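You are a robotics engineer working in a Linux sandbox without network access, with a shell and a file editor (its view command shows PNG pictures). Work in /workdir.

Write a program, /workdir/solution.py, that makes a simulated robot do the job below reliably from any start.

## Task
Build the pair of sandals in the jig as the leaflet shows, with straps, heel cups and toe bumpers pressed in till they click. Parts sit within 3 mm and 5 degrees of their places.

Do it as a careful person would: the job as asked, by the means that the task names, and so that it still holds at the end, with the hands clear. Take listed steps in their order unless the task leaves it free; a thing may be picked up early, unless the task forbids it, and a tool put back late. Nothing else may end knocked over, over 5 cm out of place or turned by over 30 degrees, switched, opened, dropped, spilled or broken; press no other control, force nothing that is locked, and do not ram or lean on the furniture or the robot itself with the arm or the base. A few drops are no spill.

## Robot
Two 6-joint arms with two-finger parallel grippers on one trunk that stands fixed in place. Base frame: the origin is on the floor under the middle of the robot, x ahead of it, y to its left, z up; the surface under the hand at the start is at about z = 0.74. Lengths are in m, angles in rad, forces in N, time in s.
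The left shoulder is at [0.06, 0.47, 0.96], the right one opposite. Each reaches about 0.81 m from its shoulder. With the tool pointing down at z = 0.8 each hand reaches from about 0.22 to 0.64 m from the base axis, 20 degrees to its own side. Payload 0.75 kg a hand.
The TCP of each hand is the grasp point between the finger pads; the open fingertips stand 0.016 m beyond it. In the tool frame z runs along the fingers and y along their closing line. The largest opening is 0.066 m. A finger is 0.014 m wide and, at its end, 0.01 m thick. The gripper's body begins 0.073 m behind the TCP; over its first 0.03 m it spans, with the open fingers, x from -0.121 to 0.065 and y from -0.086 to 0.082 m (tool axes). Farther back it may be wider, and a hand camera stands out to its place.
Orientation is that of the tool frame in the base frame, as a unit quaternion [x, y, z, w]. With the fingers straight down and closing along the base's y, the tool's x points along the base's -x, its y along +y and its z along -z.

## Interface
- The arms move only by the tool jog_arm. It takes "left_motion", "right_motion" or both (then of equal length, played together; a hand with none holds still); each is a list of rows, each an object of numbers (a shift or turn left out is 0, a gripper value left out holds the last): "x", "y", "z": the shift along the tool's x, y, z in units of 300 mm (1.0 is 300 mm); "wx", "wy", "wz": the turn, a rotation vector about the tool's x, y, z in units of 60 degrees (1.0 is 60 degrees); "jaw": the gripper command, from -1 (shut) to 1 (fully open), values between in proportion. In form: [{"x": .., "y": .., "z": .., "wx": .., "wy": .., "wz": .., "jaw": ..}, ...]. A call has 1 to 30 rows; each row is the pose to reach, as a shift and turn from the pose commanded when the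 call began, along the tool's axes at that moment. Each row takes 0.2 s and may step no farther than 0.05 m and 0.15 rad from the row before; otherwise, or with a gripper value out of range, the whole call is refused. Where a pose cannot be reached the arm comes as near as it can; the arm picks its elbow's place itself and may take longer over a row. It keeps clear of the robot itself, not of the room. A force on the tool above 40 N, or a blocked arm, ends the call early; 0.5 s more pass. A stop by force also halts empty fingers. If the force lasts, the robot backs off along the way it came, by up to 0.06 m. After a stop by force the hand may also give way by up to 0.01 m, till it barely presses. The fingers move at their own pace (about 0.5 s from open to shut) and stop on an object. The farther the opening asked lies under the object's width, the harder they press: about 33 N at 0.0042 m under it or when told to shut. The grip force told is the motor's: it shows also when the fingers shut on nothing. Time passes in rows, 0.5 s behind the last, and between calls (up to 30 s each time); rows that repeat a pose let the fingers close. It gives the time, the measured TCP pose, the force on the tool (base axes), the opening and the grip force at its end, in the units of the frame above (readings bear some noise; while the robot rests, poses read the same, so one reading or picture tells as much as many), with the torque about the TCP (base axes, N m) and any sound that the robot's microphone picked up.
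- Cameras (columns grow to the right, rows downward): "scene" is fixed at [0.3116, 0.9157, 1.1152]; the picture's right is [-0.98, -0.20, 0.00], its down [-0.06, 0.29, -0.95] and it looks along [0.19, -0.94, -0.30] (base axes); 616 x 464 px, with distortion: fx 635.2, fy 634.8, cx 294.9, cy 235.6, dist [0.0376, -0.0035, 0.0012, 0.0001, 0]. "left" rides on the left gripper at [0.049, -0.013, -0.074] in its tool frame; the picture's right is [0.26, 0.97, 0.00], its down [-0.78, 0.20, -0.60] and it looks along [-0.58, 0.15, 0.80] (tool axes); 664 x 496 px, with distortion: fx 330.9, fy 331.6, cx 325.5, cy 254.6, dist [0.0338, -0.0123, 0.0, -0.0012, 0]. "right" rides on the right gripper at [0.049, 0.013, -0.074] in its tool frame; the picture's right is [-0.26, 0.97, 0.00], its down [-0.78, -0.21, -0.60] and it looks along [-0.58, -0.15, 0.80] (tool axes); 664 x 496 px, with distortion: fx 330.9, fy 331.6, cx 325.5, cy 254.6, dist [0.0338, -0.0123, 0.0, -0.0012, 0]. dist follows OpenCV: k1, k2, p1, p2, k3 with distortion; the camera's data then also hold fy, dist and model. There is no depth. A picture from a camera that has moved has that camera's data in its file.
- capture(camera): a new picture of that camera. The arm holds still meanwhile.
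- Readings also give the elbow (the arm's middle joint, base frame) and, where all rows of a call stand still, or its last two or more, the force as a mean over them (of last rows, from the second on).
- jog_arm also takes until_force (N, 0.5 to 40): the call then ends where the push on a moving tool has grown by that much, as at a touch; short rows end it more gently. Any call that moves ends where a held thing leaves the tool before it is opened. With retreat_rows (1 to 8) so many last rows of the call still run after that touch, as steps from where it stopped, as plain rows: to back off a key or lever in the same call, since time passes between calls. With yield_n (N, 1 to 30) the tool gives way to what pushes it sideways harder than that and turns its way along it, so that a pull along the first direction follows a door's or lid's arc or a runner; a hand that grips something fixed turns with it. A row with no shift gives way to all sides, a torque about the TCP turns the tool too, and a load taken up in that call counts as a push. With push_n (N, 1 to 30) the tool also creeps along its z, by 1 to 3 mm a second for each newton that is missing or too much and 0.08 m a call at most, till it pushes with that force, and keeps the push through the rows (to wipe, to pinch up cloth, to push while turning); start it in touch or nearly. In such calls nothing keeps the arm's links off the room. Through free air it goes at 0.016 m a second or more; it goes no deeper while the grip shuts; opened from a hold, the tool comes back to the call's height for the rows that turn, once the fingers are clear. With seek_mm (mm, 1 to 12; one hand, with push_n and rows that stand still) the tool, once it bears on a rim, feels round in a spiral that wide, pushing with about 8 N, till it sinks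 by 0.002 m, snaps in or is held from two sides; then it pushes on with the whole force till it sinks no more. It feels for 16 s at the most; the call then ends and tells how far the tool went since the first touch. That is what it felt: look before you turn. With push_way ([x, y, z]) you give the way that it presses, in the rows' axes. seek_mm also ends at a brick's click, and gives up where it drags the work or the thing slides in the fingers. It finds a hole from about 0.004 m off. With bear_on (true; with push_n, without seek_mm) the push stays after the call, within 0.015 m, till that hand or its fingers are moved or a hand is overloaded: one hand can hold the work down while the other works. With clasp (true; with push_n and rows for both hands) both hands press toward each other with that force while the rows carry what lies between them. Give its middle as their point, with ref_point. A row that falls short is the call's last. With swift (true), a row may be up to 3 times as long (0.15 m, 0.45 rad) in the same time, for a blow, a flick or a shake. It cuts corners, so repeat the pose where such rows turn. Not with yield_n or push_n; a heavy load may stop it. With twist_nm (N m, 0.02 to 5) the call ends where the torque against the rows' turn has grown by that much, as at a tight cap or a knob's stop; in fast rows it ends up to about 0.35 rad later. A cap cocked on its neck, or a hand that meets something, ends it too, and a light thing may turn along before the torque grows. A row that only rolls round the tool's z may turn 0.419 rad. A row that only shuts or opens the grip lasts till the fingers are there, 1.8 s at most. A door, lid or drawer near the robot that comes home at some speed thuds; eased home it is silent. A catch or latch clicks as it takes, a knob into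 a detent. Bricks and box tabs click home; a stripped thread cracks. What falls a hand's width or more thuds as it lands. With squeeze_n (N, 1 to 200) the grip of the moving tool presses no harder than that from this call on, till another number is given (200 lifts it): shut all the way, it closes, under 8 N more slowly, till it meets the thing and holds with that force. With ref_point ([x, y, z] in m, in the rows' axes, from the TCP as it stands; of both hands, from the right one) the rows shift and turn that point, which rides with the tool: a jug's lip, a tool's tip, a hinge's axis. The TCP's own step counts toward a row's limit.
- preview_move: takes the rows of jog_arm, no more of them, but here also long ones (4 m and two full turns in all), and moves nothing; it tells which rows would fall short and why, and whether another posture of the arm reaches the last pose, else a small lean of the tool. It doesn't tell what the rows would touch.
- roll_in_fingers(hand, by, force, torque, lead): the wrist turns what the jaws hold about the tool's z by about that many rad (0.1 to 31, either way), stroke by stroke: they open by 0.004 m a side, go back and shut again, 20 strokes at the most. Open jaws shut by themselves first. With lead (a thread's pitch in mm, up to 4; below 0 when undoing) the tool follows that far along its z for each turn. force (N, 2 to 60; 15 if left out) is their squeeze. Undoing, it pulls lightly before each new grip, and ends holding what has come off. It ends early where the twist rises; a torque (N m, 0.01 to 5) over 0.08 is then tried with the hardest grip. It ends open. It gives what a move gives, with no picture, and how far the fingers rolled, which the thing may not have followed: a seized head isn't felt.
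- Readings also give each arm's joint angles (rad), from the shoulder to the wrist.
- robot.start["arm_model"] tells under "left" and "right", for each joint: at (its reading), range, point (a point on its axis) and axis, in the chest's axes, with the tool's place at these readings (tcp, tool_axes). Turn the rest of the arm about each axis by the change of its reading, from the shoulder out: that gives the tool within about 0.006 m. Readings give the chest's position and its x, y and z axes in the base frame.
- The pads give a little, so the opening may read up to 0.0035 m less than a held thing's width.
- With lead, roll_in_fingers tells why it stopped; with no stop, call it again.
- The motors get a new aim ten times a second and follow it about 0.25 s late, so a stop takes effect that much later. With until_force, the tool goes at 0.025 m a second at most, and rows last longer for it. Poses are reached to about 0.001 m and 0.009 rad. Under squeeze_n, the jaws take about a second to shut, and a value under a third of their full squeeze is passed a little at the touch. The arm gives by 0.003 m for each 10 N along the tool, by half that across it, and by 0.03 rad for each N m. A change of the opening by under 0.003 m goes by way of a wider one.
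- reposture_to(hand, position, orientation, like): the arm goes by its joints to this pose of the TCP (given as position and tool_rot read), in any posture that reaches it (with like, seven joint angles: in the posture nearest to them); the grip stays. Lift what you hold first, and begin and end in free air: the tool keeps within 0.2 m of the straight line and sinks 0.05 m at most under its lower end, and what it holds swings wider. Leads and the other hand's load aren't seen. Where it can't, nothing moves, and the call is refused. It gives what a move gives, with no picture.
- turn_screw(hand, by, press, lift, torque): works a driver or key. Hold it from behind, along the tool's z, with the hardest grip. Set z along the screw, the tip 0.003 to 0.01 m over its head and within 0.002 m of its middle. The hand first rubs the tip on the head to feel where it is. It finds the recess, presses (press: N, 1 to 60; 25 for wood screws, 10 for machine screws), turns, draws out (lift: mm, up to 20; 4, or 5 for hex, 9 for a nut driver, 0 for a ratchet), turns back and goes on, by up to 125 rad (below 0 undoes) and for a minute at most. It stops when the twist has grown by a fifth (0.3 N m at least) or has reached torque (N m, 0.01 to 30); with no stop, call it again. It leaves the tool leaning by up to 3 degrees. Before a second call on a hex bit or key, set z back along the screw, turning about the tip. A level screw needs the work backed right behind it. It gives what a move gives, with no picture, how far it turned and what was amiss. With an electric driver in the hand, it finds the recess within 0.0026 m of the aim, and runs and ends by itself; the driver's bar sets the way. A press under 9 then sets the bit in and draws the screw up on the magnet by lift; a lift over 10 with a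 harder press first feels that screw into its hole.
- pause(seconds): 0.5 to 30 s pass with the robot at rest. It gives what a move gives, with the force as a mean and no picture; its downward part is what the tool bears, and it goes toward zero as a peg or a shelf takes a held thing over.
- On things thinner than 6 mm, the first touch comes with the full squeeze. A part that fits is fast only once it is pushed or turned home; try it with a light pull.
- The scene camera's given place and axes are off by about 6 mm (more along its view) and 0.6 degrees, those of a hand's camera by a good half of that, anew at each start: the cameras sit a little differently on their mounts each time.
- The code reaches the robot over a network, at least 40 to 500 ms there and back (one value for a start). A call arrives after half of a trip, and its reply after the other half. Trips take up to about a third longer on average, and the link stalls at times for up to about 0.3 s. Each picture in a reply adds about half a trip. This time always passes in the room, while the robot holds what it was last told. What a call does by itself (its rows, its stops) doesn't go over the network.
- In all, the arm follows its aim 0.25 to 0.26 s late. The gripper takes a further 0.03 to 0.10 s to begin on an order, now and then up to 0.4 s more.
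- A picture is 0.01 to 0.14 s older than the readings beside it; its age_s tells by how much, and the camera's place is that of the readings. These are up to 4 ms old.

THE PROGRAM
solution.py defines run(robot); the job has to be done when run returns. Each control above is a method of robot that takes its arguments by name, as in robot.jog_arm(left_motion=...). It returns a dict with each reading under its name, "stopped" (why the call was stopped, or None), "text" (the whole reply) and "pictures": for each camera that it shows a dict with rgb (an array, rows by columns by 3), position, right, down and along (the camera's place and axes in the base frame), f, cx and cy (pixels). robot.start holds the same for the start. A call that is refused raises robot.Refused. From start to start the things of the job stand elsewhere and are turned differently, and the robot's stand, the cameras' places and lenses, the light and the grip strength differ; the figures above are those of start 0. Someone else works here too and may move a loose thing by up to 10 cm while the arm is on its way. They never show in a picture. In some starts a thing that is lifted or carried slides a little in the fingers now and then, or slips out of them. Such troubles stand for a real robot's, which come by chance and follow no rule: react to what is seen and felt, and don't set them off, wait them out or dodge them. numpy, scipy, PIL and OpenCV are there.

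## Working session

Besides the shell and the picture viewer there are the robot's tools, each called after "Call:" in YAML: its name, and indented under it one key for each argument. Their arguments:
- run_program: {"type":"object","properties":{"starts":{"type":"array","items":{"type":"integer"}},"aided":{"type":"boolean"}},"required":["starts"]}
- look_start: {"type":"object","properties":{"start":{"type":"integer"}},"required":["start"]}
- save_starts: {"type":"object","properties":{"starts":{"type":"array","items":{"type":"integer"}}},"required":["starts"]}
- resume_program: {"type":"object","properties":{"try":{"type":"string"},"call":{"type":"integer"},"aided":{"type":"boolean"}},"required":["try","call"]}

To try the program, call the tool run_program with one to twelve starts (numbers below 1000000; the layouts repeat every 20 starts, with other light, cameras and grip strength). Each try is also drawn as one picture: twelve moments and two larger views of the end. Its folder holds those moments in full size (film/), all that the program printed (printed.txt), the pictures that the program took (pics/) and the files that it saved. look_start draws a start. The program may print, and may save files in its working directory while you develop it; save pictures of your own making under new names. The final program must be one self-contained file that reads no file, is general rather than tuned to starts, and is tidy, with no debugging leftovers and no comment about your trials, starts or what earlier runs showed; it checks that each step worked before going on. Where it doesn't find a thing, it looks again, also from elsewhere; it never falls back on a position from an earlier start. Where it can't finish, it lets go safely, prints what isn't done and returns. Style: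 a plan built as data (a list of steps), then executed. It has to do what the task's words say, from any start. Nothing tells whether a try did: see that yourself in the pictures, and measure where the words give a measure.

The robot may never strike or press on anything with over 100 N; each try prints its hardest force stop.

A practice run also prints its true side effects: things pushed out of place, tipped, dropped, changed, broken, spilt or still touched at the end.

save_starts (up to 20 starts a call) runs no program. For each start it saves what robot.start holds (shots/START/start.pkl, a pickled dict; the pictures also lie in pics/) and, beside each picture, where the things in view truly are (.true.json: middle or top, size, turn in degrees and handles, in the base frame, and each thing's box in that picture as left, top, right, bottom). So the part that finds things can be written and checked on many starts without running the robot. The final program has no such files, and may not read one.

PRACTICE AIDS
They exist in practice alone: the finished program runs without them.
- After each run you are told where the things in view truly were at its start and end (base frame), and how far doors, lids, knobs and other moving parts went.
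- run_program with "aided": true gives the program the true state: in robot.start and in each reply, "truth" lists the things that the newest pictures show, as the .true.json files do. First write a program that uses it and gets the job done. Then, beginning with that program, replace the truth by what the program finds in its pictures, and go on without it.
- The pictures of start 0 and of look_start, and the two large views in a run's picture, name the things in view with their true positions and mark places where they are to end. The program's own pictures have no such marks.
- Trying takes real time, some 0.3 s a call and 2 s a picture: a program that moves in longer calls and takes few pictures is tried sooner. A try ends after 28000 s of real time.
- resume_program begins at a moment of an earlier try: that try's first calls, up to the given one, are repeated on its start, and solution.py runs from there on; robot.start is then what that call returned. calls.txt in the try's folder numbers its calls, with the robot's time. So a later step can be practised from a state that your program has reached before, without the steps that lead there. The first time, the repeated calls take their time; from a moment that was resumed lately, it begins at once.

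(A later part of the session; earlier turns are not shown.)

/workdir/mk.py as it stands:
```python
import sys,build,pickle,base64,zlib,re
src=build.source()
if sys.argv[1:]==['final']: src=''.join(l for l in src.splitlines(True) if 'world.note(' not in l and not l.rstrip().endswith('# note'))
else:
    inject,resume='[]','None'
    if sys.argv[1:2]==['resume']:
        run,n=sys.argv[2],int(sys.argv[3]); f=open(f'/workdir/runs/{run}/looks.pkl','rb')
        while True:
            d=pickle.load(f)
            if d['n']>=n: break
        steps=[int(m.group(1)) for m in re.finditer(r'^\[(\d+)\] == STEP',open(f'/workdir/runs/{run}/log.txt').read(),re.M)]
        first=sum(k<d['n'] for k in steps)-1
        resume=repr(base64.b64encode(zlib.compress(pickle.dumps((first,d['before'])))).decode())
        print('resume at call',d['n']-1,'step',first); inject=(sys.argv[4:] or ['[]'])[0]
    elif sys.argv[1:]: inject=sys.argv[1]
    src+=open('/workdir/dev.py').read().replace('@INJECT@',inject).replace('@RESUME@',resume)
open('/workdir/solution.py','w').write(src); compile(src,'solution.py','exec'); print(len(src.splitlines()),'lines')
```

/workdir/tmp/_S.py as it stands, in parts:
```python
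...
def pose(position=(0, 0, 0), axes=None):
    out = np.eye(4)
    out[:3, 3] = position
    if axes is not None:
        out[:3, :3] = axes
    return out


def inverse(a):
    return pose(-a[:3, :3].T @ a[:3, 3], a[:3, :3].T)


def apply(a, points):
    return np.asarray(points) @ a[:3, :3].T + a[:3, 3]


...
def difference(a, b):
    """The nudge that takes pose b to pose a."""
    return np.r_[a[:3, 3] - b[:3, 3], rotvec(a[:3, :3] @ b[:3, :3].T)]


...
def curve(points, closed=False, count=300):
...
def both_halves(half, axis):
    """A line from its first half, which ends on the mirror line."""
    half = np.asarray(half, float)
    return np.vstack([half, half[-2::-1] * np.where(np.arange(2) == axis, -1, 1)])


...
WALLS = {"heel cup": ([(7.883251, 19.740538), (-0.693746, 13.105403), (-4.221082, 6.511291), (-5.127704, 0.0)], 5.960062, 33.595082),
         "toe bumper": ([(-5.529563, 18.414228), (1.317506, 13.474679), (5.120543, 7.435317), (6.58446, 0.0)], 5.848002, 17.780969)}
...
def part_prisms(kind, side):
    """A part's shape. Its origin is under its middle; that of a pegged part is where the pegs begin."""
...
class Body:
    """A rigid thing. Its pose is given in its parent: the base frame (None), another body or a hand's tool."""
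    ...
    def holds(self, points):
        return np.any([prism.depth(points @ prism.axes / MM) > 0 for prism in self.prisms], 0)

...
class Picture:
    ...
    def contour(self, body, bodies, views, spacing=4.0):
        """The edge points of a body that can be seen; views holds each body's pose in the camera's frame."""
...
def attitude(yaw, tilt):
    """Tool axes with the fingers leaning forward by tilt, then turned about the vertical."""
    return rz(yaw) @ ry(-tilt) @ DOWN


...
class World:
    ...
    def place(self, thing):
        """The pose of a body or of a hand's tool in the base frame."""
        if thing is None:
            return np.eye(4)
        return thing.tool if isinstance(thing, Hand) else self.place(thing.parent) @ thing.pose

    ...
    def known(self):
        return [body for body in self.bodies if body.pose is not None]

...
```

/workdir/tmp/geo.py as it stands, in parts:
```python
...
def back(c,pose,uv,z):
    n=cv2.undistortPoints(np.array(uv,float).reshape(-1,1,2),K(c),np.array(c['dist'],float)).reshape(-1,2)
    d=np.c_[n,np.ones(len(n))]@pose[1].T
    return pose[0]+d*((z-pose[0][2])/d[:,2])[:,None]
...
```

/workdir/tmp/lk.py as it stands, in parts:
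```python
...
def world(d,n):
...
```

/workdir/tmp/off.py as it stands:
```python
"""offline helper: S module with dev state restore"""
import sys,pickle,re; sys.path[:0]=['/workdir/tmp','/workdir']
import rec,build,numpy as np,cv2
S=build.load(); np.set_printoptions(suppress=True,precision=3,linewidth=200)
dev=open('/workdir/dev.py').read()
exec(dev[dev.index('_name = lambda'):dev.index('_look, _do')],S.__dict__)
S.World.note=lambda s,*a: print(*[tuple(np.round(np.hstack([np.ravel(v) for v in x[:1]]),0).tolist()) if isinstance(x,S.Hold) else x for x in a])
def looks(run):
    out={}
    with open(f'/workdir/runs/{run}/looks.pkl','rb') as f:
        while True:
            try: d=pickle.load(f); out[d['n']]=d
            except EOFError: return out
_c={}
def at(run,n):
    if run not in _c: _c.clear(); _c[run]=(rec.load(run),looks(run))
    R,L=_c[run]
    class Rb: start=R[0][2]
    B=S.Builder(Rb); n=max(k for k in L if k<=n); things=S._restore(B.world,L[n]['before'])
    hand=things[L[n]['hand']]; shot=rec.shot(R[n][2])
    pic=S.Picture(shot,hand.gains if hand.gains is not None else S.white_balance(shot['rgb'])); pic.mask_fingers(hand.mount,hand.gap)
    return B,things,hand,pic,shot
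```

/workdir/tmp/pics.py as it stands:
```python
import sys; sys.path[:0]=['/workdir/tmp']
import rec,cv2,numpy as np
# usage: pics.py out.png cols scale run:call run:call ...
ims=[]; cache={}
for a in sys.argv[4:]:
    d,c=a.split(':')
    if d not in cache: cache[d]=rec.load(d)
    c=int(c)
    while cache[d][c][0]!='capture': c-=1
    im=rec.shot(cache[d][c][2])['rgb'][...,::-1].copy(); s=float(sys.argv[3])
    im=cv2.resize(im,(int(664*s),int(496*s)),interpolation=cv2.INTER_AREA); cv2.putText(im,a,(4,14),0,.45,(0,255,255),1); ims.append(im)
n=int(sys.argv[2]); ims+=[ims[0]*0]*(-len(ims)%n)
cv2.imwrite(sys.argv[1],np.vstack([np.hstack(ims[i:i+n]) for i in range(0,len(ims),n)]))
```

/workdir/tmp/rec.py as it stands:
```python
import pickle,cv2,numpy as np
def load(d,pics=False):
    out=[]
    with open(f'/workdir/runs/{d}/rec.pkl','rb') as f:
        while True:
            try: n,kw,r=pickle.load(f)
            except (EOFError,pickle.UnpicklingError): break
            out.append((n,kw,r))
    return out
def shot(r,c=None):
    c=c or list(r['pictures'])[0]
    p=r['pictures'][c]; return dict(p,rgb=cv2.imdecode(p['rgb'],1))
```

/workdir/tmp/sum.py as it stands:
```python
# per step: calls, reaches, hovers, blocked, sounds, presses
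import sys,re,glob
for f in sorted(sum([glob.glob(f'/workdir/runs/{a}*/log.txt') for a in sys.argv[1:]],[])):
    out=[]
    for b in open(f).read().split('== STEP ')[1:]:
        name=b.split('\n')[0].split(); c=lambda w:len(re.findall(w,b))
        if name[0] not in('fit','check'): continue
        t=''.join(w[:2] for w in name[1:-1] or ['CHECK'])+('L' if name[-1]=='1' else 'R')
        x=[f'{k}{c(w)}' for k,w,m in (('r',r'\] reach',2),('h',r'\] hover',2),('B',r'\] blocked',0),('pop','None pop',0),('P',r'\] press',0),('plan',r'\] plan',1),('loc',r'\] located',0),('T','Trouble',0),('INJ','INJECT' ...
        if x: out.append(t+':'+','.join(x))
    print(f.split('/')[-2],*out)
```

```bash
cd /workdir && sed -i "s|    src+=open('/workdir/dev.py')|    src='import os\\\\nfor _k in(\"OMP_NUM_THREADS\",\"OPENBLAS_NUM_THREADS\"): os.environ[_k]=\"1\"\\\\n'+src+open('/workdir/dev.py')|" mk.py && python mk.py; python tmp/sum.py 021 | cut -c1-260; n=$(grep -n "STEP fit footbed -1" runs/021_start9/log.txt | head -1 | cut -d: -f1); tail -n +$n runs/021_start9/log.txt | cut -c1-170 | head -90
```

```text
1931 lines
021_start0 ouR:r4,plan2,loc1,T1,INJ1 shR:r3 shL:r3,h3 hecuL:r3,INJ1 hecuR:plan2,loc1 foL:h3,plan2 hecuR:r3 hecuL:r3,plan11,loc8,T6
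021_start1 shR:h3 bacuL:r4,plan2,loc1,T1,INJ1 hecuR:r3,plan2,loc1 foR:plan2,loc1,T1,INJ1 tobuL:pop1,P4,loc1,T1,INJ1 mistL:pop1,P2 tostR:loc1,T1,INJ1 instR:r6,plan2,loc1,T1,INJ1
021_start10 ouL:plan2,loc1,T1,INJ1 shR:plan2,loc1 bacuL:plan2,loc1,T1,INJ1 foL:plan2,loc1,T1 hecuL:P1 tobuR:r4 tobuL:r3,P4,loc1,T1,INJ1 tostL:h3,B1 instL:r4,plan3,loc2,T1,INJ1 tostR:r3,h3 instR:r3,plan3,loc2,T1,INJ1
021_start11 ouL:plan2,loc1,T1,INJ1 hecuL:r4 hecuR:r3,plan2,loc1,T1,INJ1 hecuR:P1,loc1,T1,INJ1 tostL:pop1,P8 mistL:r3,pop1,P1,plan3,loc2,T1,INJ1 instL:pop1,P1 instR:r3,plan2,loc1,T1,INJ1
021_start2 bacuL:B1,plan2,loc1,T1,INJ1 foL:plan2,loc1,T1,INJ1 hecuR:P1,loc1,T1,INJ1 hecuL:r4 mistL:pop1,P3 tostR:P1,loc1,T1,INJ1 instR:loc1,T1,INJ1
021_start3 ouL:plan2,loc1,T1,INJ1 hecuL:loc1,T1,INJ1 hecuL:r3 tobuR:r3,INJ1 tobuL:pop1,P7 tostL:r3,plan2,loc1,T1,INJ1 instL:P1,loc1,T1,INJ1
021_start4 ouR:h4 hecuL:loc1,T1,INJ1 bacuL:r4,h3,B1,plan4,loc2 foR:loc1,T1,INJ1 tobuR:r7,plan2,loc1,T1,INJ1 tobuL:r3,pop1,P5 mistL:h3,B1,pop1,P2 instL:r8,plan3,loc2,T1,INJ1 instR:r4,plan2,loc1,T1,INJ1
021_start5 shR:r3 bacuL:r5,plan2,loc1,T1,INJ1 foL:r3,plan2,loc1,T1,INJ1 tobuR:r3,P1,loc1,T1,INJ1 tostL:INJ1 tostR:pop1,P3 mistR:P1,loc1,T1,INJ1
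021_start6 ouL:plan2,loc1,T1 ouR:r3 hecuR:loc1,T1,INJ1 foR:r3,plan2,loc1,T1,INJ1 foL:r3,plan2,loc1,T1 hecuL:r4,B1,plan2,loc1,T1 tobuR:P1,loc1,T1,INJ1 mistL:r4,pop1,P2,plan2,loc1,T1,INJ1 instL:r5,plan2,loc1,T1,INJ1 tostR:r3,pop1,P2 mistR:r3,plan2,loc1,T1
021_start7 shL:r4,plan2,loc1,T1,INJ1 bacuR:h4 foL:loc1,T1,INJ1 hecuL:pop1,P1 tobuR:r4 tobuL:P2,loc1,T1,INJ1 instL:r6,plan3,loc2,T1,INJ1 tostR:r3 mistR:r5,plan5,loc3,T2,INJ1 instR:r5
021_start8 ouR:loc1,T1,INJ1 shR:r3,plan2,loc1,T1,INJ1 shL:B1 hecuR:P1,loc1,T1,INJ1 hecuL:h3,B1 tobuR:r4 tobuL:r4,h18,B12,plan2,loc1,T1 tostL:loc1,T1,INJ1 mistL:pop2,P7,loc1 mistR:r3 instR:plan2,loc1,T1,INJ1
021_start9 hecuR:r3,plan2,loc1,T1,INJ1 foR:plan2,loc1,T1,INJ1 hecuR:r22,h4,B2,plan7,loc6,T6,INJ1
[176] == STEP fit footbed -1
[176] plan right footbed right [-26.   0.   8.  54.   0.   0.] (10, 0) cost 1 start 1 end 1 site 0 1
[179] seen 0.96 [-0.7  0.8  0.  -0.  -0.   0.1]
[180] reach [ 0.9  1.1  0.1  0.1 -0.3  0. ]
[181] gap 0.0536 0.054
[182] held 0.91 [-0.1  0.  -0.5 -0.  -0.3  0.3]
   !! INJECT right footbed
Trouble: the right footbed slipped from the fingers.
[189] examine right footbed 0.95 [-0.2  0.4 -0.1 -0.  -0.   0.1]
[193] examine right footbed 0.97 [-0.1 -0.   0.   0.1  0.1 -0.2]
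[193] located right footbed False [ 0.4415 -0.3677  0.74  ] [-0.  0.  0.]
[193] plan right footbed right [-26.   0.   8.  54.   0.   0.] (10, 0) cost 31 start 1 end 1 site 0 1
[195] seen 0.96 [ 0.4  0.2  0.  -0.  -0.   0.2]
[196] reach [ 0.6 -0.3  0.4 -0.  -0.2 -0.1]
[197] gap 0.0539 0.054
[198] held 0.91 [ 0.9  0.1  0.  -0.1 -0.2 -0.1]
[203] hover 0 [-0.3 -0.1 18.3  0.3 -0.2  0. ] 0.88
[204] sink 8.5 1.5 [-0.3  0.7  7.6  0.2 -0.2 -0.2] 0
[205] sink 0 4 [ 0.2  0.1 -1.5 -0.1  0.1 -0. ] 0
[207] placed right footbed [ 0.2  0.2 -0.3 -0.  -0.1  0.1] 0.83 0
[207] == STEP fit footbed 1
[207] plan left footbed left [-26.   0.   8.  54.   0.   0.] (10, 0) cost 1 start 0 end 1 site 0 1
[211] seen 0.96 [ 2.1 -0.6 -0.  -0.   0.  -0.2]
[212] reach [-0.1  0.6 -0.6  0.2  0.4  0.3]
[213] gap 0.0541 0.054
[214] held 0.93 [ 0.8 -0.  -0.2  0.1 -0.2 -0.1]
[219] hover 0 [-0.1 -0.6 17.8 -0.2 -0.3  0.1] 0.92
[220] sink 8.5 1.5 [ 1.5 -3.2 14.2 -0.7 -0.7 -0.1] 0
[221] sink 8.5 2 [-1.   2.1  7.2 -0.3 -0.3  0.2] 0
[222] sink 0 4 [-0.4  1.9 -0.8  0.4  0.2  0.4] 0
[224] placed left footbed [-0.1  1.1 -0.3  0.  -0.1  0.2] 0.87 0
[224] == STEP fit heel cup -1
[224] plan right heel cup right [ 8.  0. 22. 46.  0.  0.] (40, 0) cost 31 start 16 end 16 site 0 1
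[227] seen 0.94 [-0.2 -0.   0.  -0.  -0.  -0. ]
[228] reach [ 1.9  1.8  3.5  0.4 -0.5 -0. ]
[229] reach [ 0.5  0.2 -0.5  0.1 -0.1 -0.3]
[230] gap 0.0464 0.046
[231] held 0.89 [ 0.1  0.2 -1.6 -0.1 -0.1 -0.3]
[232] drawn [ 0.7  2.  30.6] 0.0464
   !! INJECT right heel cup
Trouble: the right heel cup slipped from the fingers.
[240] examine right heel cup 0.6 [ 0.2 -0.3  0.2 -0.2  0.4 -0.4]
[243] examine right heel cup 0.45 [ 0.  0. -0.  0. -0. -0.]
[245] examine right heel cup 0.71 [-0.6 -0.3  0.   0.2  0.2 -0.3]
[245] located right heel cup True [ 0.5934 -0.0654  0.753 ] [-29. -87. -23.]
[245] plan right heel cup left [ 8.  0. 21. 46.  8.  0.] (-44, 0) cost 604 start 221 end 39 site 16 98
[249] seen 0.71 [-0.6  0.   0.6  0.   0.8  0.2]
[251] reach [ 3.   0.4  4.  -0.3 -0.2  0.4]
[252] reach [ 1.9 -0.5  4.  -0.5 -0.4 -0.1]
[253] reach [ 1.7 -1.   4.  -0.3 -0.5 -0. ]
[254] reach [ 2.7 -0.2  4.3 -0.3 -0.3  0.2]
[255] reach [ 2.1 -0.   4.2 -0.4 -0.3  0.1]
[256] reach [ 1.3 -0.7  4.3 -0.5 -0.4  0.2]
[257] reach [ 1.6 -0.6  3.4 -0.3 -0.2  0.2]
[258] gap 0.0128 0.0456
Trouble: the fingers did not close on the right heel cup.
[264] examine right heel cup 0.7 [ 0.2 -0.3  0.1 -0.4  0.1  0.1]
[266] examine right heel cup 0.52 [-0.7  0.9  0.4 -0.2  0.1  0.1]
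[268] examine right heel cup 0.55 [ 0.4 -0.2 -0.3  0.1  0.2 -0. ]
[270] examine right heel cup 0.7 [ 0.1 -0.3  0.1  0.2  0.4  0.3]
[270] located right heel cup True [ 0.5975 -0.0635  0.7529] [-39. -84. -20.]
[270] plan right heel cup right [  5. -18.  31.   8. -32.   0.] (-47, 3) cost 330 start 87 end 48 site 0 98
[272] seen 0.67 [-0.6  0.   0.4  0.1  0.4  0.1]
[273] reach [ 4.8  2.3 12.2  0.4 -1.3 -0.1]
[274] reach [ 4.4  2.5 10.7  0.5 -1.3  0.2]
[275] reach [ 5.   2.6 11.1  0.3 -1.3  0.2]
[276] reach [ 4.5  2.   9.8  0.9 -1.  -0.1]
[277] reach [ 4.5  2.5  9.1  0.3 -1.1 -0. ]
[278] reach [ 4.3  2.3  8.9  0.5 -1.2 -0.1]
[279] reach [ 3.7  2.3  9.3  0.7 -1.1  0.1]
[280] reach [ 2.6  3.3  8.6  0.6 -1.   0.4]
Trouble: the right hand did not get to the right heel cup.
[286] examine right heel cup 0.75 [ 0.1  0.3 -0.4  0.4 -0.6 -0.1]
[288] examine right heel cup 0.62 [ 0.1  0.3  0.  -0.1  0.1 -0.2]
[288] located right heel cup True [ 0.5942 -0.0646  0.7534] [-31. -87. -39.]
[288] plan right heel cup left [10.  1. 20. 44. 16.  0.] (-44, 0) cost 455 start 43 end 49 site 39 98
[291] seen 0.74 [-0.7 -0.1  0.4 -0.1  0.3  0.2]
[292] reach [ 0.4 -0.6 -0.7 -0.1 -0.4 -0.3]
[293] gap 0.0079 0.0445
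Trouble: the fingers did not close on the right heel cup.
[299] examine right heel cup 0.73 [-0.   0.1 -0.2  0.1  0.4  0.5]
[301] examine right heel cup 0.57 [-0.3  0.4  0.2 -0.3  0.2 -0.3]
[303] examine right heel cup 0.64 [ 0.4  0.1 -0.5  0.4 -0.1  0.2]
[303] located right heel cup True [ 0.5931 -0.0658  0.7536] [-36. -86. -29.]
[303] plan right heel cup left [ 8.  0. 22. 46.  0.  0.] (-47, 3) cost 464 start 59 end 26 site 16 98
[306] seen 0.72 [-0.2 -0.   0.1  0.4  0.5  0.3]
[307] reach [ 0.4  0.3 -1.  -0.3  0.3  0.2]
[308] gap 0.0468 0.046
[309] held 0.64 [-0.   0.2 -1.1 -0.3 -1.1  0.5]
[310] drawn [-0.8 -1.7 28.7] 0.0468
```

View /workdir/runs/021_start9/film.png

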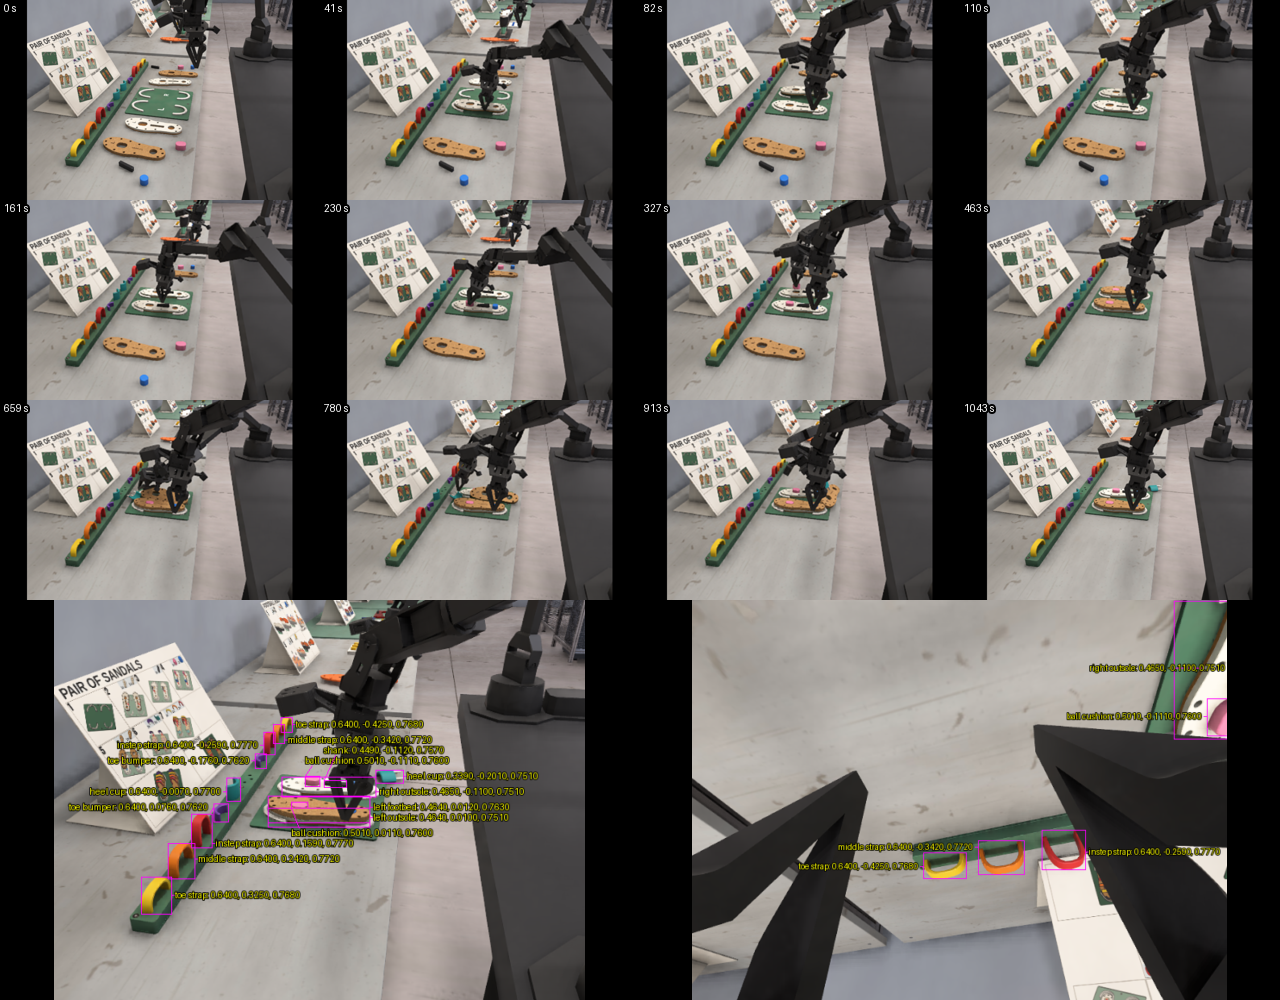

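```bash
cd /workdir && n=$(grep -n "^\[310\] drawn" runs/021_start9/log.txt | head -1 | cut -d: -f1); tail -n +$n runs/021_start9/log.txt | cut -c1-150 | grep -v "examine" | head -60; cd tmp; python pics.py m1.png 4 0.56 021_start9:245 021_start9:249 021_start9:264 021_start9:272 021_start9:286 021_start9:291 021_start9:299 021_start9:309 021_start9:322 021_start9:335 021_start9:350 021_start9:365
```

```text
[310] drawn [-0.8 -1.7 28.7] 0.0468
[317] sink -1 2 [-0.8  2.8 -0.3  0.3 -0.1 -0.1] 0
[319] placed right heel cup [-0.4  2.  -0.5  0.3  0.3 -4.2] 0.72 0
[327] located right heel cup True [0.4428 0.1963 0.7488] [ 50. -79.  43.]
[327] plan right heel cup right [ 8.  0. 22. 46.  0.  0.] (-38, 0) cost 148 start 78 end 40 site 0 1
[331] seen 0.66 [ 0.2 -0.2 -0.2 -0.5  0.2 -0.3]
[332] reach [ 0.9 -0.4  0.4 -0.2 -0.2  0. ]
[333] gap 0.0466 0.046
[334] held 0.6 [ 0.7 -0.4 -1.2  0.3 -0.5 -2. ]
[335] drawn [-2.6  0.6 26.2] 0.0466
[344] hover 4 [-7.8  0.2 25.3 -2.5 15.8 -0.4] 0.65
[348] hover 2 [ 0.9  0.  23.   0.1 -0.3 -0.2] 0.64
[349] sink 13.03 1.5 [ 1.6  0.5 18.5  0.2 -0.4 -0.1] 0
[350] sink 13.03 2 [ 2.9  0.9 18.3  0.5 -0.6 -0.4] 0
[351] sink 13.03 2 [ 3.8 -0.  17.2  0.6 -0.6 -0.5] 0
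[352] blocked [ 4.1  0.6 18.1  0.6 -0.3 -0.6]
[355] hover 1 [ 0.3 -0.1 21.8  0.1 -0.2 -0.1] 0.5
[356] sink 13.03 1.5 [ 3.1  2.2 19.3  0.5 -0.7 -0.1] 0
[357] sink 13.03 2 [ 3.3  1.6 17.9  1.1 -0.6 -0.4] 0
[358] sink 13.03 2 [ 2.4  0.4 17.   0.6 -0.4 -0.5] 0
[359] blocked [ 3.1  0.7 17.8  0.6 -0.4 -0.5]
[362] hover 1 [-0.3  0.3 22.4  0.  -0.3  0.1] 0.47
[363] sink 13.03 1.5 [ 2.2 -0.9 16.8  0.3 -0.4 -0.4] 0
   !! [364] stopped in row 6 (right hand): the held thing left the tool; the commanded pose is now the measured one None  [1.1, 0.5, 0.4] [-1.2, -2.6,
Trouble: the right heel cup slipped from the fingers.
   !! [365] None thud, thud  [0.4, -0.5, 0.6] [-0.4, -0.5, -2.4]
[371] located right heel cup True [ 0.3538 -0.2088  0.7509] [-9. 89.  9.]
[371] plan right heel cup right [  8.   0.  22.  46. 180.   0.] (-89, 3) cost 603 start 229 end 20 site 56 98
[375] seen 0.66 [-0.3  0.   0.2 -0.   0.1  0.1]
[376] reach [-0.2  0.   2.  -0.   0.3 -0.1]
[377] reach [ 1.1  1.3  1.5  0.3 -0.   0.3]
[378] gap 0.0447 0.046
[379] held 0.61 [-0.7  0.1  1.5 -0.  -1.3 -0.3]
[380] drawn [-1.4  0.5 23.4] 0.0447
   !! [381] stopped in row 2 (right hand): the held thing left the tool; the commanded pose is now the measured one None  [-0.3, 0.2, -0.6] [-1.7, -1.
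Trouble: the right heel cup slipped from the fingers.
Not done: left heel cup, right heel cup, left toe bumper, right toe bumper, left instep strap, right instep strap, left middle strap, right middle str
```

View /workdir/tmp/m1.png

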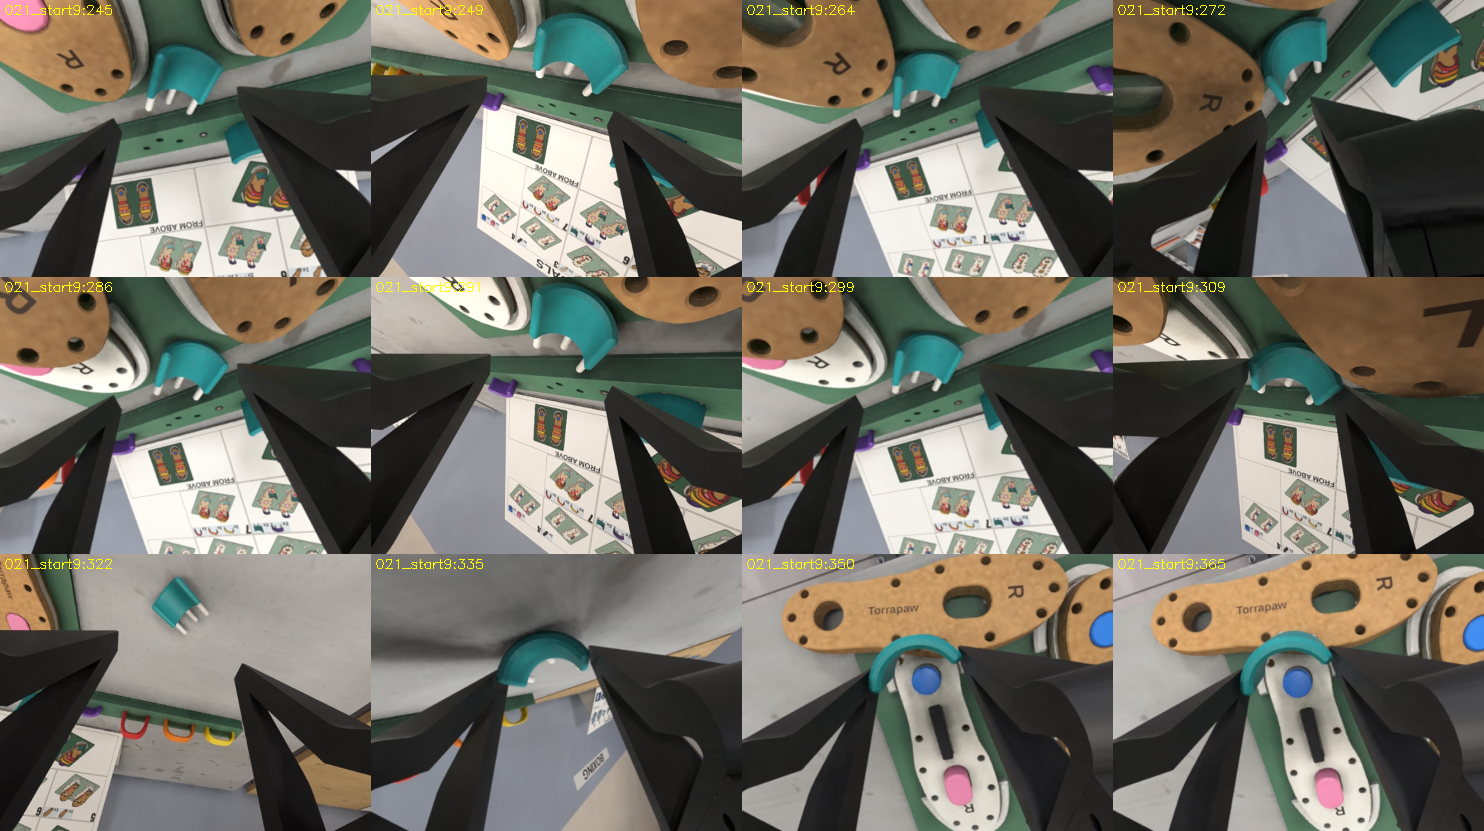

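```bash
cd /workdir && n=$(grep -n "STEP fit heel cup 1" runs/021_start0/log.txt | head -1 | cut -d: -f1); tail -n +$n runs/021_start0/log.txt | cut -c1-150 | grep -v "examine" | head -60; echo; n=$(grep -n "STEP fit heel cup 1" runs/021_start6/log.txt | head -1 | cut -d: -f1); tail -n +$n runs/021_start6/log.txt | cut -c1-150 | grep -v "examine" | head -22
```

```text
[277] == STEP fit heel cup 1
[277] plan left heel cup right [12.  2. 19. 43. 24.  0.] (58, 0) cost 135 start 38 end 24 site 0 1
[280] seen 0.93 [-0.1 -0.2  0.   0.  -0.   0.1]
[281] reach [ 0.8  1.5  2.2  0.4 -0.3 -0.2]
[282] reach [ 0.9  0.8  2.3  0.2 -0.   0.1]
[283] reach [ 0.4 -1.  -0.  -0.1 -0.3 -0.1]
[284] gap 0.0424 0.0425
[285] held 0.94 [ 1.7  0.1  3.   0.3 -0.6 -0.2]
   !! [286] stopped in row 13 (right hand): the held thing left the tool; the commanded pose is now the measured one None  [1.2, -0.1, 1.2] [-0.9, -1.
Trouble: the left heel cup slipped from the fingers.
[320] located left heel cup True [ 0.6824 -0.0805  0.7475] [14. 16. 61.]
[320] plan left heel cup right [ 11.  -1.  19.  44. -20.   0.] (61, 0) cost 144 start 51 end 28 site 0 1
[325] seen 0.51 [ 16.1  -9.1  -0.9  -1.   13.8 -10.5]
[325] plan left heel cup right [ 11.  -1.  19.  44. -20.   0.] (67, 3) cost 617 start 460 end 47 site 0 1
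[325] plan left heel cup right [ 11.  -1.  19.  44. -20.   0.] (67, 3) cost 617 start 460 end 47 site 0 98
[329] seen 0.4 [0. 0. 0. 0. 0. 0.]
[355] located left heel cup True [ 0.6918 -0.0864  0.7501] [-22.  28. -97.]
[355] plan left heel cup right [ -2. -10.  31.   8. 120.   0.] (67, 0) cost 287 start 38 end 44 site 0 98
[358] seen 0.4 [-0.  0. -0. -0.  0.  0.]
[365] located left heel cup True [ 0.6905 -0.0898  0.7523] [22. 29. 51.]
[365] plan left heel cup right [ 11.  -1.  19.  44. -20.   0.] (67, 3) cost 581 start 422 end 50 site 0 1
[365] plan left heel cup right [ 11.  -1.  19.  44. -20.   0.] (67, 3) cost 581 start 422 end 50 site 0 98
[369] seen 0.33 [0. 0. 0. 0. 0. 0.]
[376] located left heel cup True [ 0.6971 -0.0928  0.7474] [32. 24. 79.]
Trouble: no hand can take the left heel cup where it lies.
[388] located left heel cup True [ 0.6821 -0.0818  0.7471] [14. 16. 60.]
[388] plan left heel cup right [ 11.  -1.  19.  44. -20.   0.] (61, 0) cost 140 start 47 end 28 site 0 1
[393] seen 0.7 [ 25.6 -10.9  -8.2  10.6  12.7  14.2]
Trouble: no hand can take the left heel cup where it lies.
[405] located left heel cup True [ 0.6821 -0.0821  0.7473] [14. 17. 60.]
[405] plan left heel cup right [ 11.  -1.  19.  44. -20.   0.] (61, 0) cost 141 start 49 end 28 site 0 1
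[410] seen 0.7 [ 24.9 -10.2  -8.   11.1  11.8  15.4]
Trouble: no hand can take the left heel cup where it lies.
[451] located left heel cup True [ 0.7097 -0.0992  0.7493] [-71. -76. -87.]
Trouble: no hand can take the left heel cup where it lies.
[463] located left heel cup True [ 0.6973 -0.0874  0.741 ] [14. 20. 55.]
[463] plan left heel cup right [ 12.  -2.  19.  43. -24.   0.] (64, 3) cost 525 start 246 end 161 site 0 1
[463] plan left heel cup right [ 12.  -2.  19.  43. -24.   0.] (64, 3) cost 525 start 246 end 161 site 0 98
[467] seen 0.47 [10.9 -4.  -4.2 13.1 10.5 14.6]
Trouble: no hand can take the left heel cup where it lies.
Not done: left heel cup, left toe bumper, right toe bumper, left instep strap, right instep strap, left middle strap, right middle strap, left toe str

[290] == STEP fit heel cup 1
[290] plan left heel cup right [12.  2. 19. 43. 24.  0.] (58, 0) cost 172 start 75 end 24 site 0 1
[293] seen 0.96 [-0.1 -0.1  0.   0.  -0.   0.2]
[294] reach [ 1.   0.3  1.5 -0.  -0.5 -0. ]
[295] reach [ 1.   1.5  3.8  0.1 -0.2  0.1]
[296] reach [ 0.5  1.   1.3  0.3 -0.3  0. ]
[297] gap 0.0429 0.0425
[298] held 0.86 [ 1.9  0.4  1.8  0.5 -0.6 -0.1]
[299] drawn [-1.5 -1.8 22.6] 0.0429
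[305] hover 1 [ 0.4 -0.  20.9 -0.  -0.3 -0.1] 0.85
[306] sink 13.03 1.5 [ 1.4  2.2 16.1  0.5 -0.6  0. ] 1
[307] sink 13.03 2 [-1.8  0.3 16.2  0.4 -0.4  0.5] 1
[308] sink 13.03 2 [ 0.9  0.6 15.4  0.2 -0.4  0.3] 1
[309] blocked [ 0.7  0.8 15.4  0.2 -0.4  0.4]
   !! [310] stopped in row 4 (right hand): the held thing left the tool; the commanded pose is now the measured one None  [0.0, -0.4, -0.4] [-0.6, -1.
Trouble: the left heel cup slipped from the fingers.
[320] located left heel cup True [0.3784 0.0274 0.7706] [ -1.   2. -38.]
[320] plan left heel cup left [ 8.  0. 22. 46.  0.  0.] (10, 0) cost 4 start 4 end 1 site 0 1
[322] seen 0.77 [-0.1 -0.3  0.   0.  -0.1  0.2]
[323] reach [ 0.8 -0.2  0.2  0.1 -0.1 -0.1]
[324] gap 0.0468 0.046
[325] held 0.71 [-0.   0.1 -2.7 -0.2  0.1 -0.6]
```

```bash
cd /workdir && n=$(grep -n "STEP fit toe bumper 1" runs/021_start8/log.txt | head -1 | cut -d: -f1); tail -n +$n runs/021_start8/log.txt | cut -c1-150 | grep -v "examine" | head -34; grep -n -A14 "does not go" runs/021_start8/log.txt | cut -c1-150
```

```text
[318] == STEP fit toe bumper 1
[318] plan left toe bumper left [-6.  0. 10. 44.  0.  0.] (40, 0) cost 31 start 16 end 16 site 0 1
[322] seen 0.91 [-0.2  0.   0.  -0.   0.   0. ]
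[323] reach [ 3.6 -2.1  6.1 -0.6 -0.7  0.1]
[324] reach [ 0.6 -0.4  0.4 -0.2 -0.1  0.2]
[325] gap 0.0437 0.044
[326] held 0.87 [ 0.6 -0.4  0.5 -0.1 -0.4 -0.1]
[327] drawn [-1.4  1.1 25.2] 0.0437
[333] hover 1 [-0.1  0.3 20.7  0.1 -0.   0.3] 0.29
[334] sink 13.03 1.5 [ 0.8 -0.  19.1  0.1 -0.5 -0.1] 3
[335] sink 13.03 2 [ 0.8 -0.5 17.7 -0.  -0.5 -0.2] 3
[336] sink 13.03 2 [ 0.9 -0.8 18.1 -0.1 -0.5 -0.2] 3
[337] blocked [ 1.2 -0.7 18.8 -0.1 -0.6 -0.1]
[342] hover 3 [-0.8 -0.2 21.9  0.   0.  -0.1] 0.3
[343] sink 13.03 1.5 [ 1.5 -3.5 17.6 -0.5 -0.5 -0.3] 3
[344] sink 13.03 2 [ 0.9 -1.1 18.6 -0.6 -0.5 -0.4] 3
[345] sink 13.03 2 [ 0.6 -1.7 17.8 -0.2 -0.4 -0.3] 3
[346] blocked [ 1.7 -2.9 18.8 -0.2 -0.4 -0.3]
[349] hover 1 [-1.4 -0.1 20.   0.1  0.  -0.1] 0.32
[350] sink 13.03 1.5 [ 1.  -3.  19.  -0.3 -0.4 -0.1] 3
[351] sink 13.03 2 [-1.1 -1.1 18.7 -0.4 -0.4 -0.3] 3
[352] sink 13.03 2 [ 0.7 -1.1 18.7 -0.  -0.3 -0.4] 3
[353] blocked [ 0.7 -1.2 18.8 -0.  -0.3 -0.5]
[355] hover 0 [-0.3  0.8 19.8  0.1  0.1 -0.2] 0.32
[356] sink 13.03 1.5 [-0.1  0.4 17.3  0.2 -0.3 -0.1] 3
[357] sink 13.03 2 [ 0.4 -1.1 18.1 -0.2 -0.5 -0.4] 3
[358] sink 13.03 2 [ 0.5 -1.2 17.7 -0.2 -0.5 -0.5] 3
[359] blocked [ 0.9 -0.8 18.8 -0.2 -0.6 -0.5]
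[363] hover 2 [ 0.1 -2.  21.4 -0.1  0.1 -0.2] 0.34
[364] sink 13.03 1.5 [ 1.  -2.5 18.7  0.  -0.8 -0.4] 3
[365] sink 13.03 2 [ 0.  -0.8 18.6 -0.5 -0.4 -0.1] 3
[366] sink 13.03 2 [ 1.3 -1.8 18.3  0.  -0.3 -0.4] 3
[367] blocked [ 1.4 -2.  18.8 -0.  -0.3 -0.4]
[371] hover 2 [ 1.  -0.3 22.2  0.  -0.1 -0.1] 0.35
228:Trouble: the left toe bumper does not go into the left footbed.
229-[381] hover 1 [-0.2 -0.9 22.5 -0.1 -0.1  0. ] 0.33
230-[382] sink 13.03 1.5 [ 1.6 -1.2 17.6 -0.3 -0.4 -0.2] 3
231-[383] sink 13.03 2 [-0.9 -1.  18.1 -0.4 -0.4 -0.2] 3
232-[384] sink 13.03 2 [ 1.5 -1.  17.5 -0.3 -0.4 -0.1] 3
233-[385] blocked [ 1.2 -1.2 18.3 -0.3 -0.4 -0. ]
234-[388] hover 1 [ 0.5  0.8 22.3 -0.  -0.  -0. ] 0.34
235-[389] sink 13.03 1.5 [ 2.3 -1.5 18.7 -0.5 -0.5  0. ] 3
236-[390] sink 13.03 2 [-1.4 -0.2 18.4 -0.3 -0.4 -0.2] 3
237-[391] sink 13.03 2 [ 2.2 -2.  19.2 -0.4 -0.5 -0.3] 3
238-[392] blocked [ 1.6 -2.3 18.4 -0.4 -0.5 -0.3]
239-[395] hover 1 [-0.2 -0.3 23.2 -0.2  0.1  0.1] 0.34
240-[396] sink 13.03 1.5 [ 0.4 -0.8 18.5 -0.3 -0.6  0.1] 3
241-[397] sink 13.03 2 [-2.1 -0.3 19.1 -0.4 -0.4 -0.3] 3
242-[398] sink 13.03 2 [ 1.1 -0.5 19.  -0.3 -0.4 -0. ] 3
```

```bash
cd /workdir/tmp && python pics.py m1.png 3 0.75 021_start8:326 021_start8:331 021_start8:337 021_start0:285 021_start6:298 021_start6:309; cat > t12.py <<'E'
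from off import *
cup=S.Body('heel cup',1,S.part_prisms('heel cup',1))
g=np.stack(np.meshgrid(np.arange(-10,13,.4),np.arange(-24,24,.4),np.arange(0,34,.4)),-1).reshape(-1,3)*S.MM
pts=g[cup.holds(g)]
line=S.curve(S.both_halves(S.WALLS['heel cup'][0],1))
print(S.FINGER)
for tilt in (50,58):
  for z in (29,31,33):
    for idx in (20,35,50):
        x,y=line[idx]; best=[]
        for head in range(26,62,2):
            tool=S.pose(np.array([x,y,z])*S.MM,S.attitude(head*S.DEG,tilt*S.DEG))@S.pose(-S.PAD)
            q=S.apply(S.inverse(tool),pts); back=.016-q[:,2]
            ins=(back>0)&(q[:,0]>-.003-.36*back)&(q[:,0]<.009+.19*back)&(abs(q[:,1])<.02)
            best.append((np.ptp(q[ins,1])*1e3,head,(q[ins,1].max()+q[ins,1].min())*500,back[ins].max()*1e3,(33.6-pts[ins,2].min()*1e3)))
        print(tilt,z,np.round([x,y],1),'gap,head,offset,back,depth',np.round(min(best),1),'gaps',np.round([b[0] for b in best[::3]],1))
E
python t12.py
```

```text
[(8.9, 0.47, 16.5), (-1.0, 0.02, 15.3), (19.2, 25.2, -37.0), (-26.1, 6.9, -55.0), (24.0, 5.0, -48.0), (24.0, 75.0, -48.0)]
50 29 [ 4.9 18.2] gap,head,offset,back,depth [ 9.  56.   0.1 22.8 11.6] gaps [22.8 22.7 16.5 12.5 10.3  9. ]
50 29 [ 2.9 16.7] gap,head,offset,back,depth [ 9.5 58.  -0.8 22.8 11.6] gaps [23.1 22.9 22.7 17.3 12.9 10.5]
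50 29 [ 1. 15.] gap,head,offset,back,depth [11.2 60.  -2.1 22.8 11.6] gaps [23.8 23.3 22.9 22.5 19.2 13.7]
50 31 [ 4.9 18.2] gap,head,offset,back,depth [ 7.8 50.  -0.1 18.8  9.6] gaps [19.9 14.6 11.2  8.8  7.8  9. ]
50 31 [ 2.9 16.7] gap,head,offset,back,depth [ 8.6 54.  -0.7 18.8  9.6] gaps [23.1 21.6 14.4 11.3  9.3  9. ]
50 31 [ 1. 15.] gap,head,offset,back,depth [ 8.7 58.  -1.1 18.8  9.6] gaps [23.8 23.3 22.7 14.5 11.5  9.4]
50 33 [ 4.9 18.2] gap,head,offset,back,depth [ 6.7 44.  -0.3 14.7  7.6] gaps [12.1  9.4  7.7  6.7  7.8  9. ]
50 33 [ 2.9 16.7] gap,head,offset,back,depth [ 7.1 48.  -0.6 14.8  7.6] gaps [16.8 12.9 10.   7.9  7.4  8.7]
50 33 [ 1. 15.] gap,head,offset,back,depth [ 7.3 56.  -0.5 14.8  7.6] gaps [23.6 17.4 13.1 10.2  8.4  7.3]
58 29 [ 4.9 18.2] gap,head,offset,back,depth [17.7 60.  -3.6 30.9 11.6] gaps [22.8 22.7 22.8 23.  23.8 24.4]
58 29 [ 2.9 16.7] gap,head,offset,back,depth [22.5 44.  -8.6 27.4 11.6] gaps [23.1 22.9 22.7 22.5 23.2 23.8]
58 29 [ 1. 15.] gap,head,offset,back,depth [22.5 44.  -8.7 25.3 11.6] gaps [23.8 23.3 22.9 22.5 22.8 23.1]
58 31 [ 4.9 18.2] gap,head,offset,back,depth [ 9.9 60.   0.3 25.5  9.6] gaps [22.8 22.7 22.8 19.6 13.7 11. ]
58 31 [ 2.9 16.7] gap,head,offset,back,depth [11.8 60.  -1.7 25.5  9.6] gaps [23.1 22.9 22.7 22.5 20.5 14.5]
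58 31 [ 1. 15.] gap,head,offset,back,depth [16.1 60.  -4.6 25.5  9.6] gaps [23.6 23.3 22.9 22.5 22.8 22.4]
58 33 [ 4.9 18.2] gap,head,offset,back,depth [ 8.3 52.  -0.  20.1  7.6] gaps [22.7 16.7 12.8 10.2  8.4  9. ]
58 33 [ 2.9 16.7] gap,head,offset,back,depth [ 8.6 56.  -0.5 20.1  7.6] gaps [23.1 22.8 17.4 12.8 10.5  8.6]
58 33 [ 1. 15.] gap,head,offset,back,depth [ 9.  60.  -1.  20.1  7.6] gaps [23.6 23.2 22.8 18.2 13.1 10.7]
```

View /workdir/tmp/m1.png

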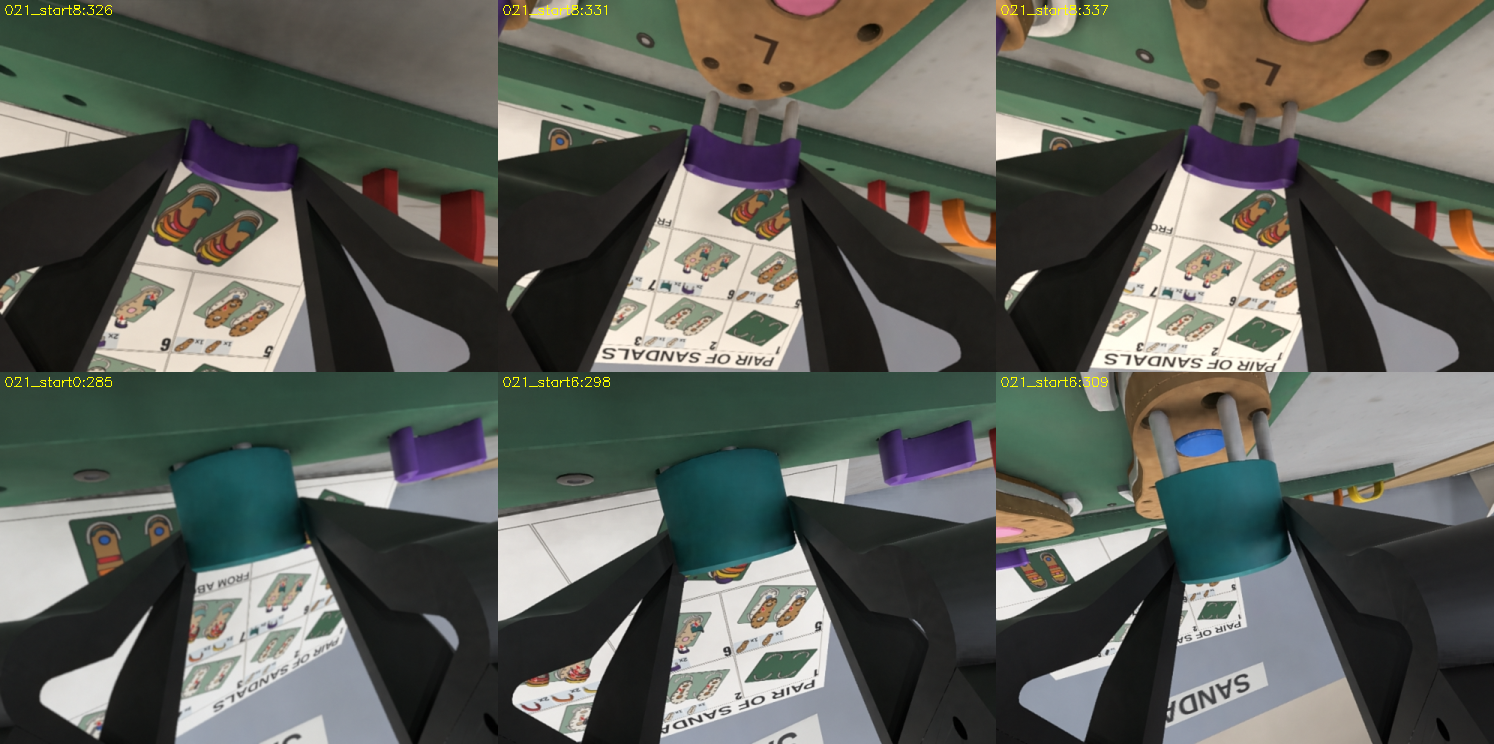

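```bash
cd /workdir/tmp && cat >> off.py <<'E'
def draw(B,hand,pic,shot,bodies,label='',crop=None,scale=1):
    W=B.world; im=shot['rgb'][...,::-1].copy(); im=cv2.resize(im,None,fx=2,fy=2,interpolation=cv2.INTER_CUBIC)
    back=S.inverse(hand.camera); views={o:back@W.place(o) for o in W.known()}
    for b in bodies:
        if b.pose is None: continue
        for x,y in pic.contour(b,list(views),views).pixel: cv2.circle(im,(int(x*2+1),int(y*2+1)),1,(0,255,255),-1)
    if crop: im=im[2*crop[1]:2*crop[3],2*crop[0]:2*crop[2]]
    im=cv2.resize(im,None,fx=scale/2,fy=scale/2,interpolation=cv2.INTER_AREA); cv2.putText(im,label,(4,14),0,.45,(255,255,255),1); return im
def sheet(ims,n,name='m1.png'):
    ims=ims+[ims[0]*0]*(-len(ims)%n); cv2.imwrite(name,np.vstack([np.hstack(ims[i:i+n]) for i in range(0,len(ims),n)]))
def relook(run,n):
    B,T,h,p,shot=at(run,n); L=_c[run][1]; n=max(k for k in L if k<=n); d=L[n]
    class Rb:
        def capture(self,camera): return {'pictures':{camera:shot}}
        Refused=KeyError
    B.world.link.robot=Rb()
    return B,T,h,p,shot,(lambda:B.world.look(h,T[d['subject']],d['extra'],d['distance']))
E
cat > t13.py <<'E'
from off import *
ims=[]
for n in (326,331,333):
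    B,T,h,p,shot,look=relook('021_start8',n); b=T['left toe bumper']
    ims.append(draw(B,h,p,shot,[b],f'{n} before',(200,60,460,280),1.8)); p0=b.pose.copy(); look()
    print(n,b.quality,S.difference(b.pose,p0)/S.UNITS); ims.append(draw(B,h,p,shot,[b],f'{n} after',(200,60,460,280),1.8))
sheet(ims[0::2]+ims[1::2],3)
E
export OMP_NUM_THREADS=1; python t13.py
```

```text
326 0.8710626785433201 [ 0.198 -0.508  0.117 -0.007  0.01   0.014]
331 0.3857017624093675 [0. 0. 0. 0. 0. 0.]
333 0.3999119757006413 [0. 0. 0. 0. 0. 0.]
```

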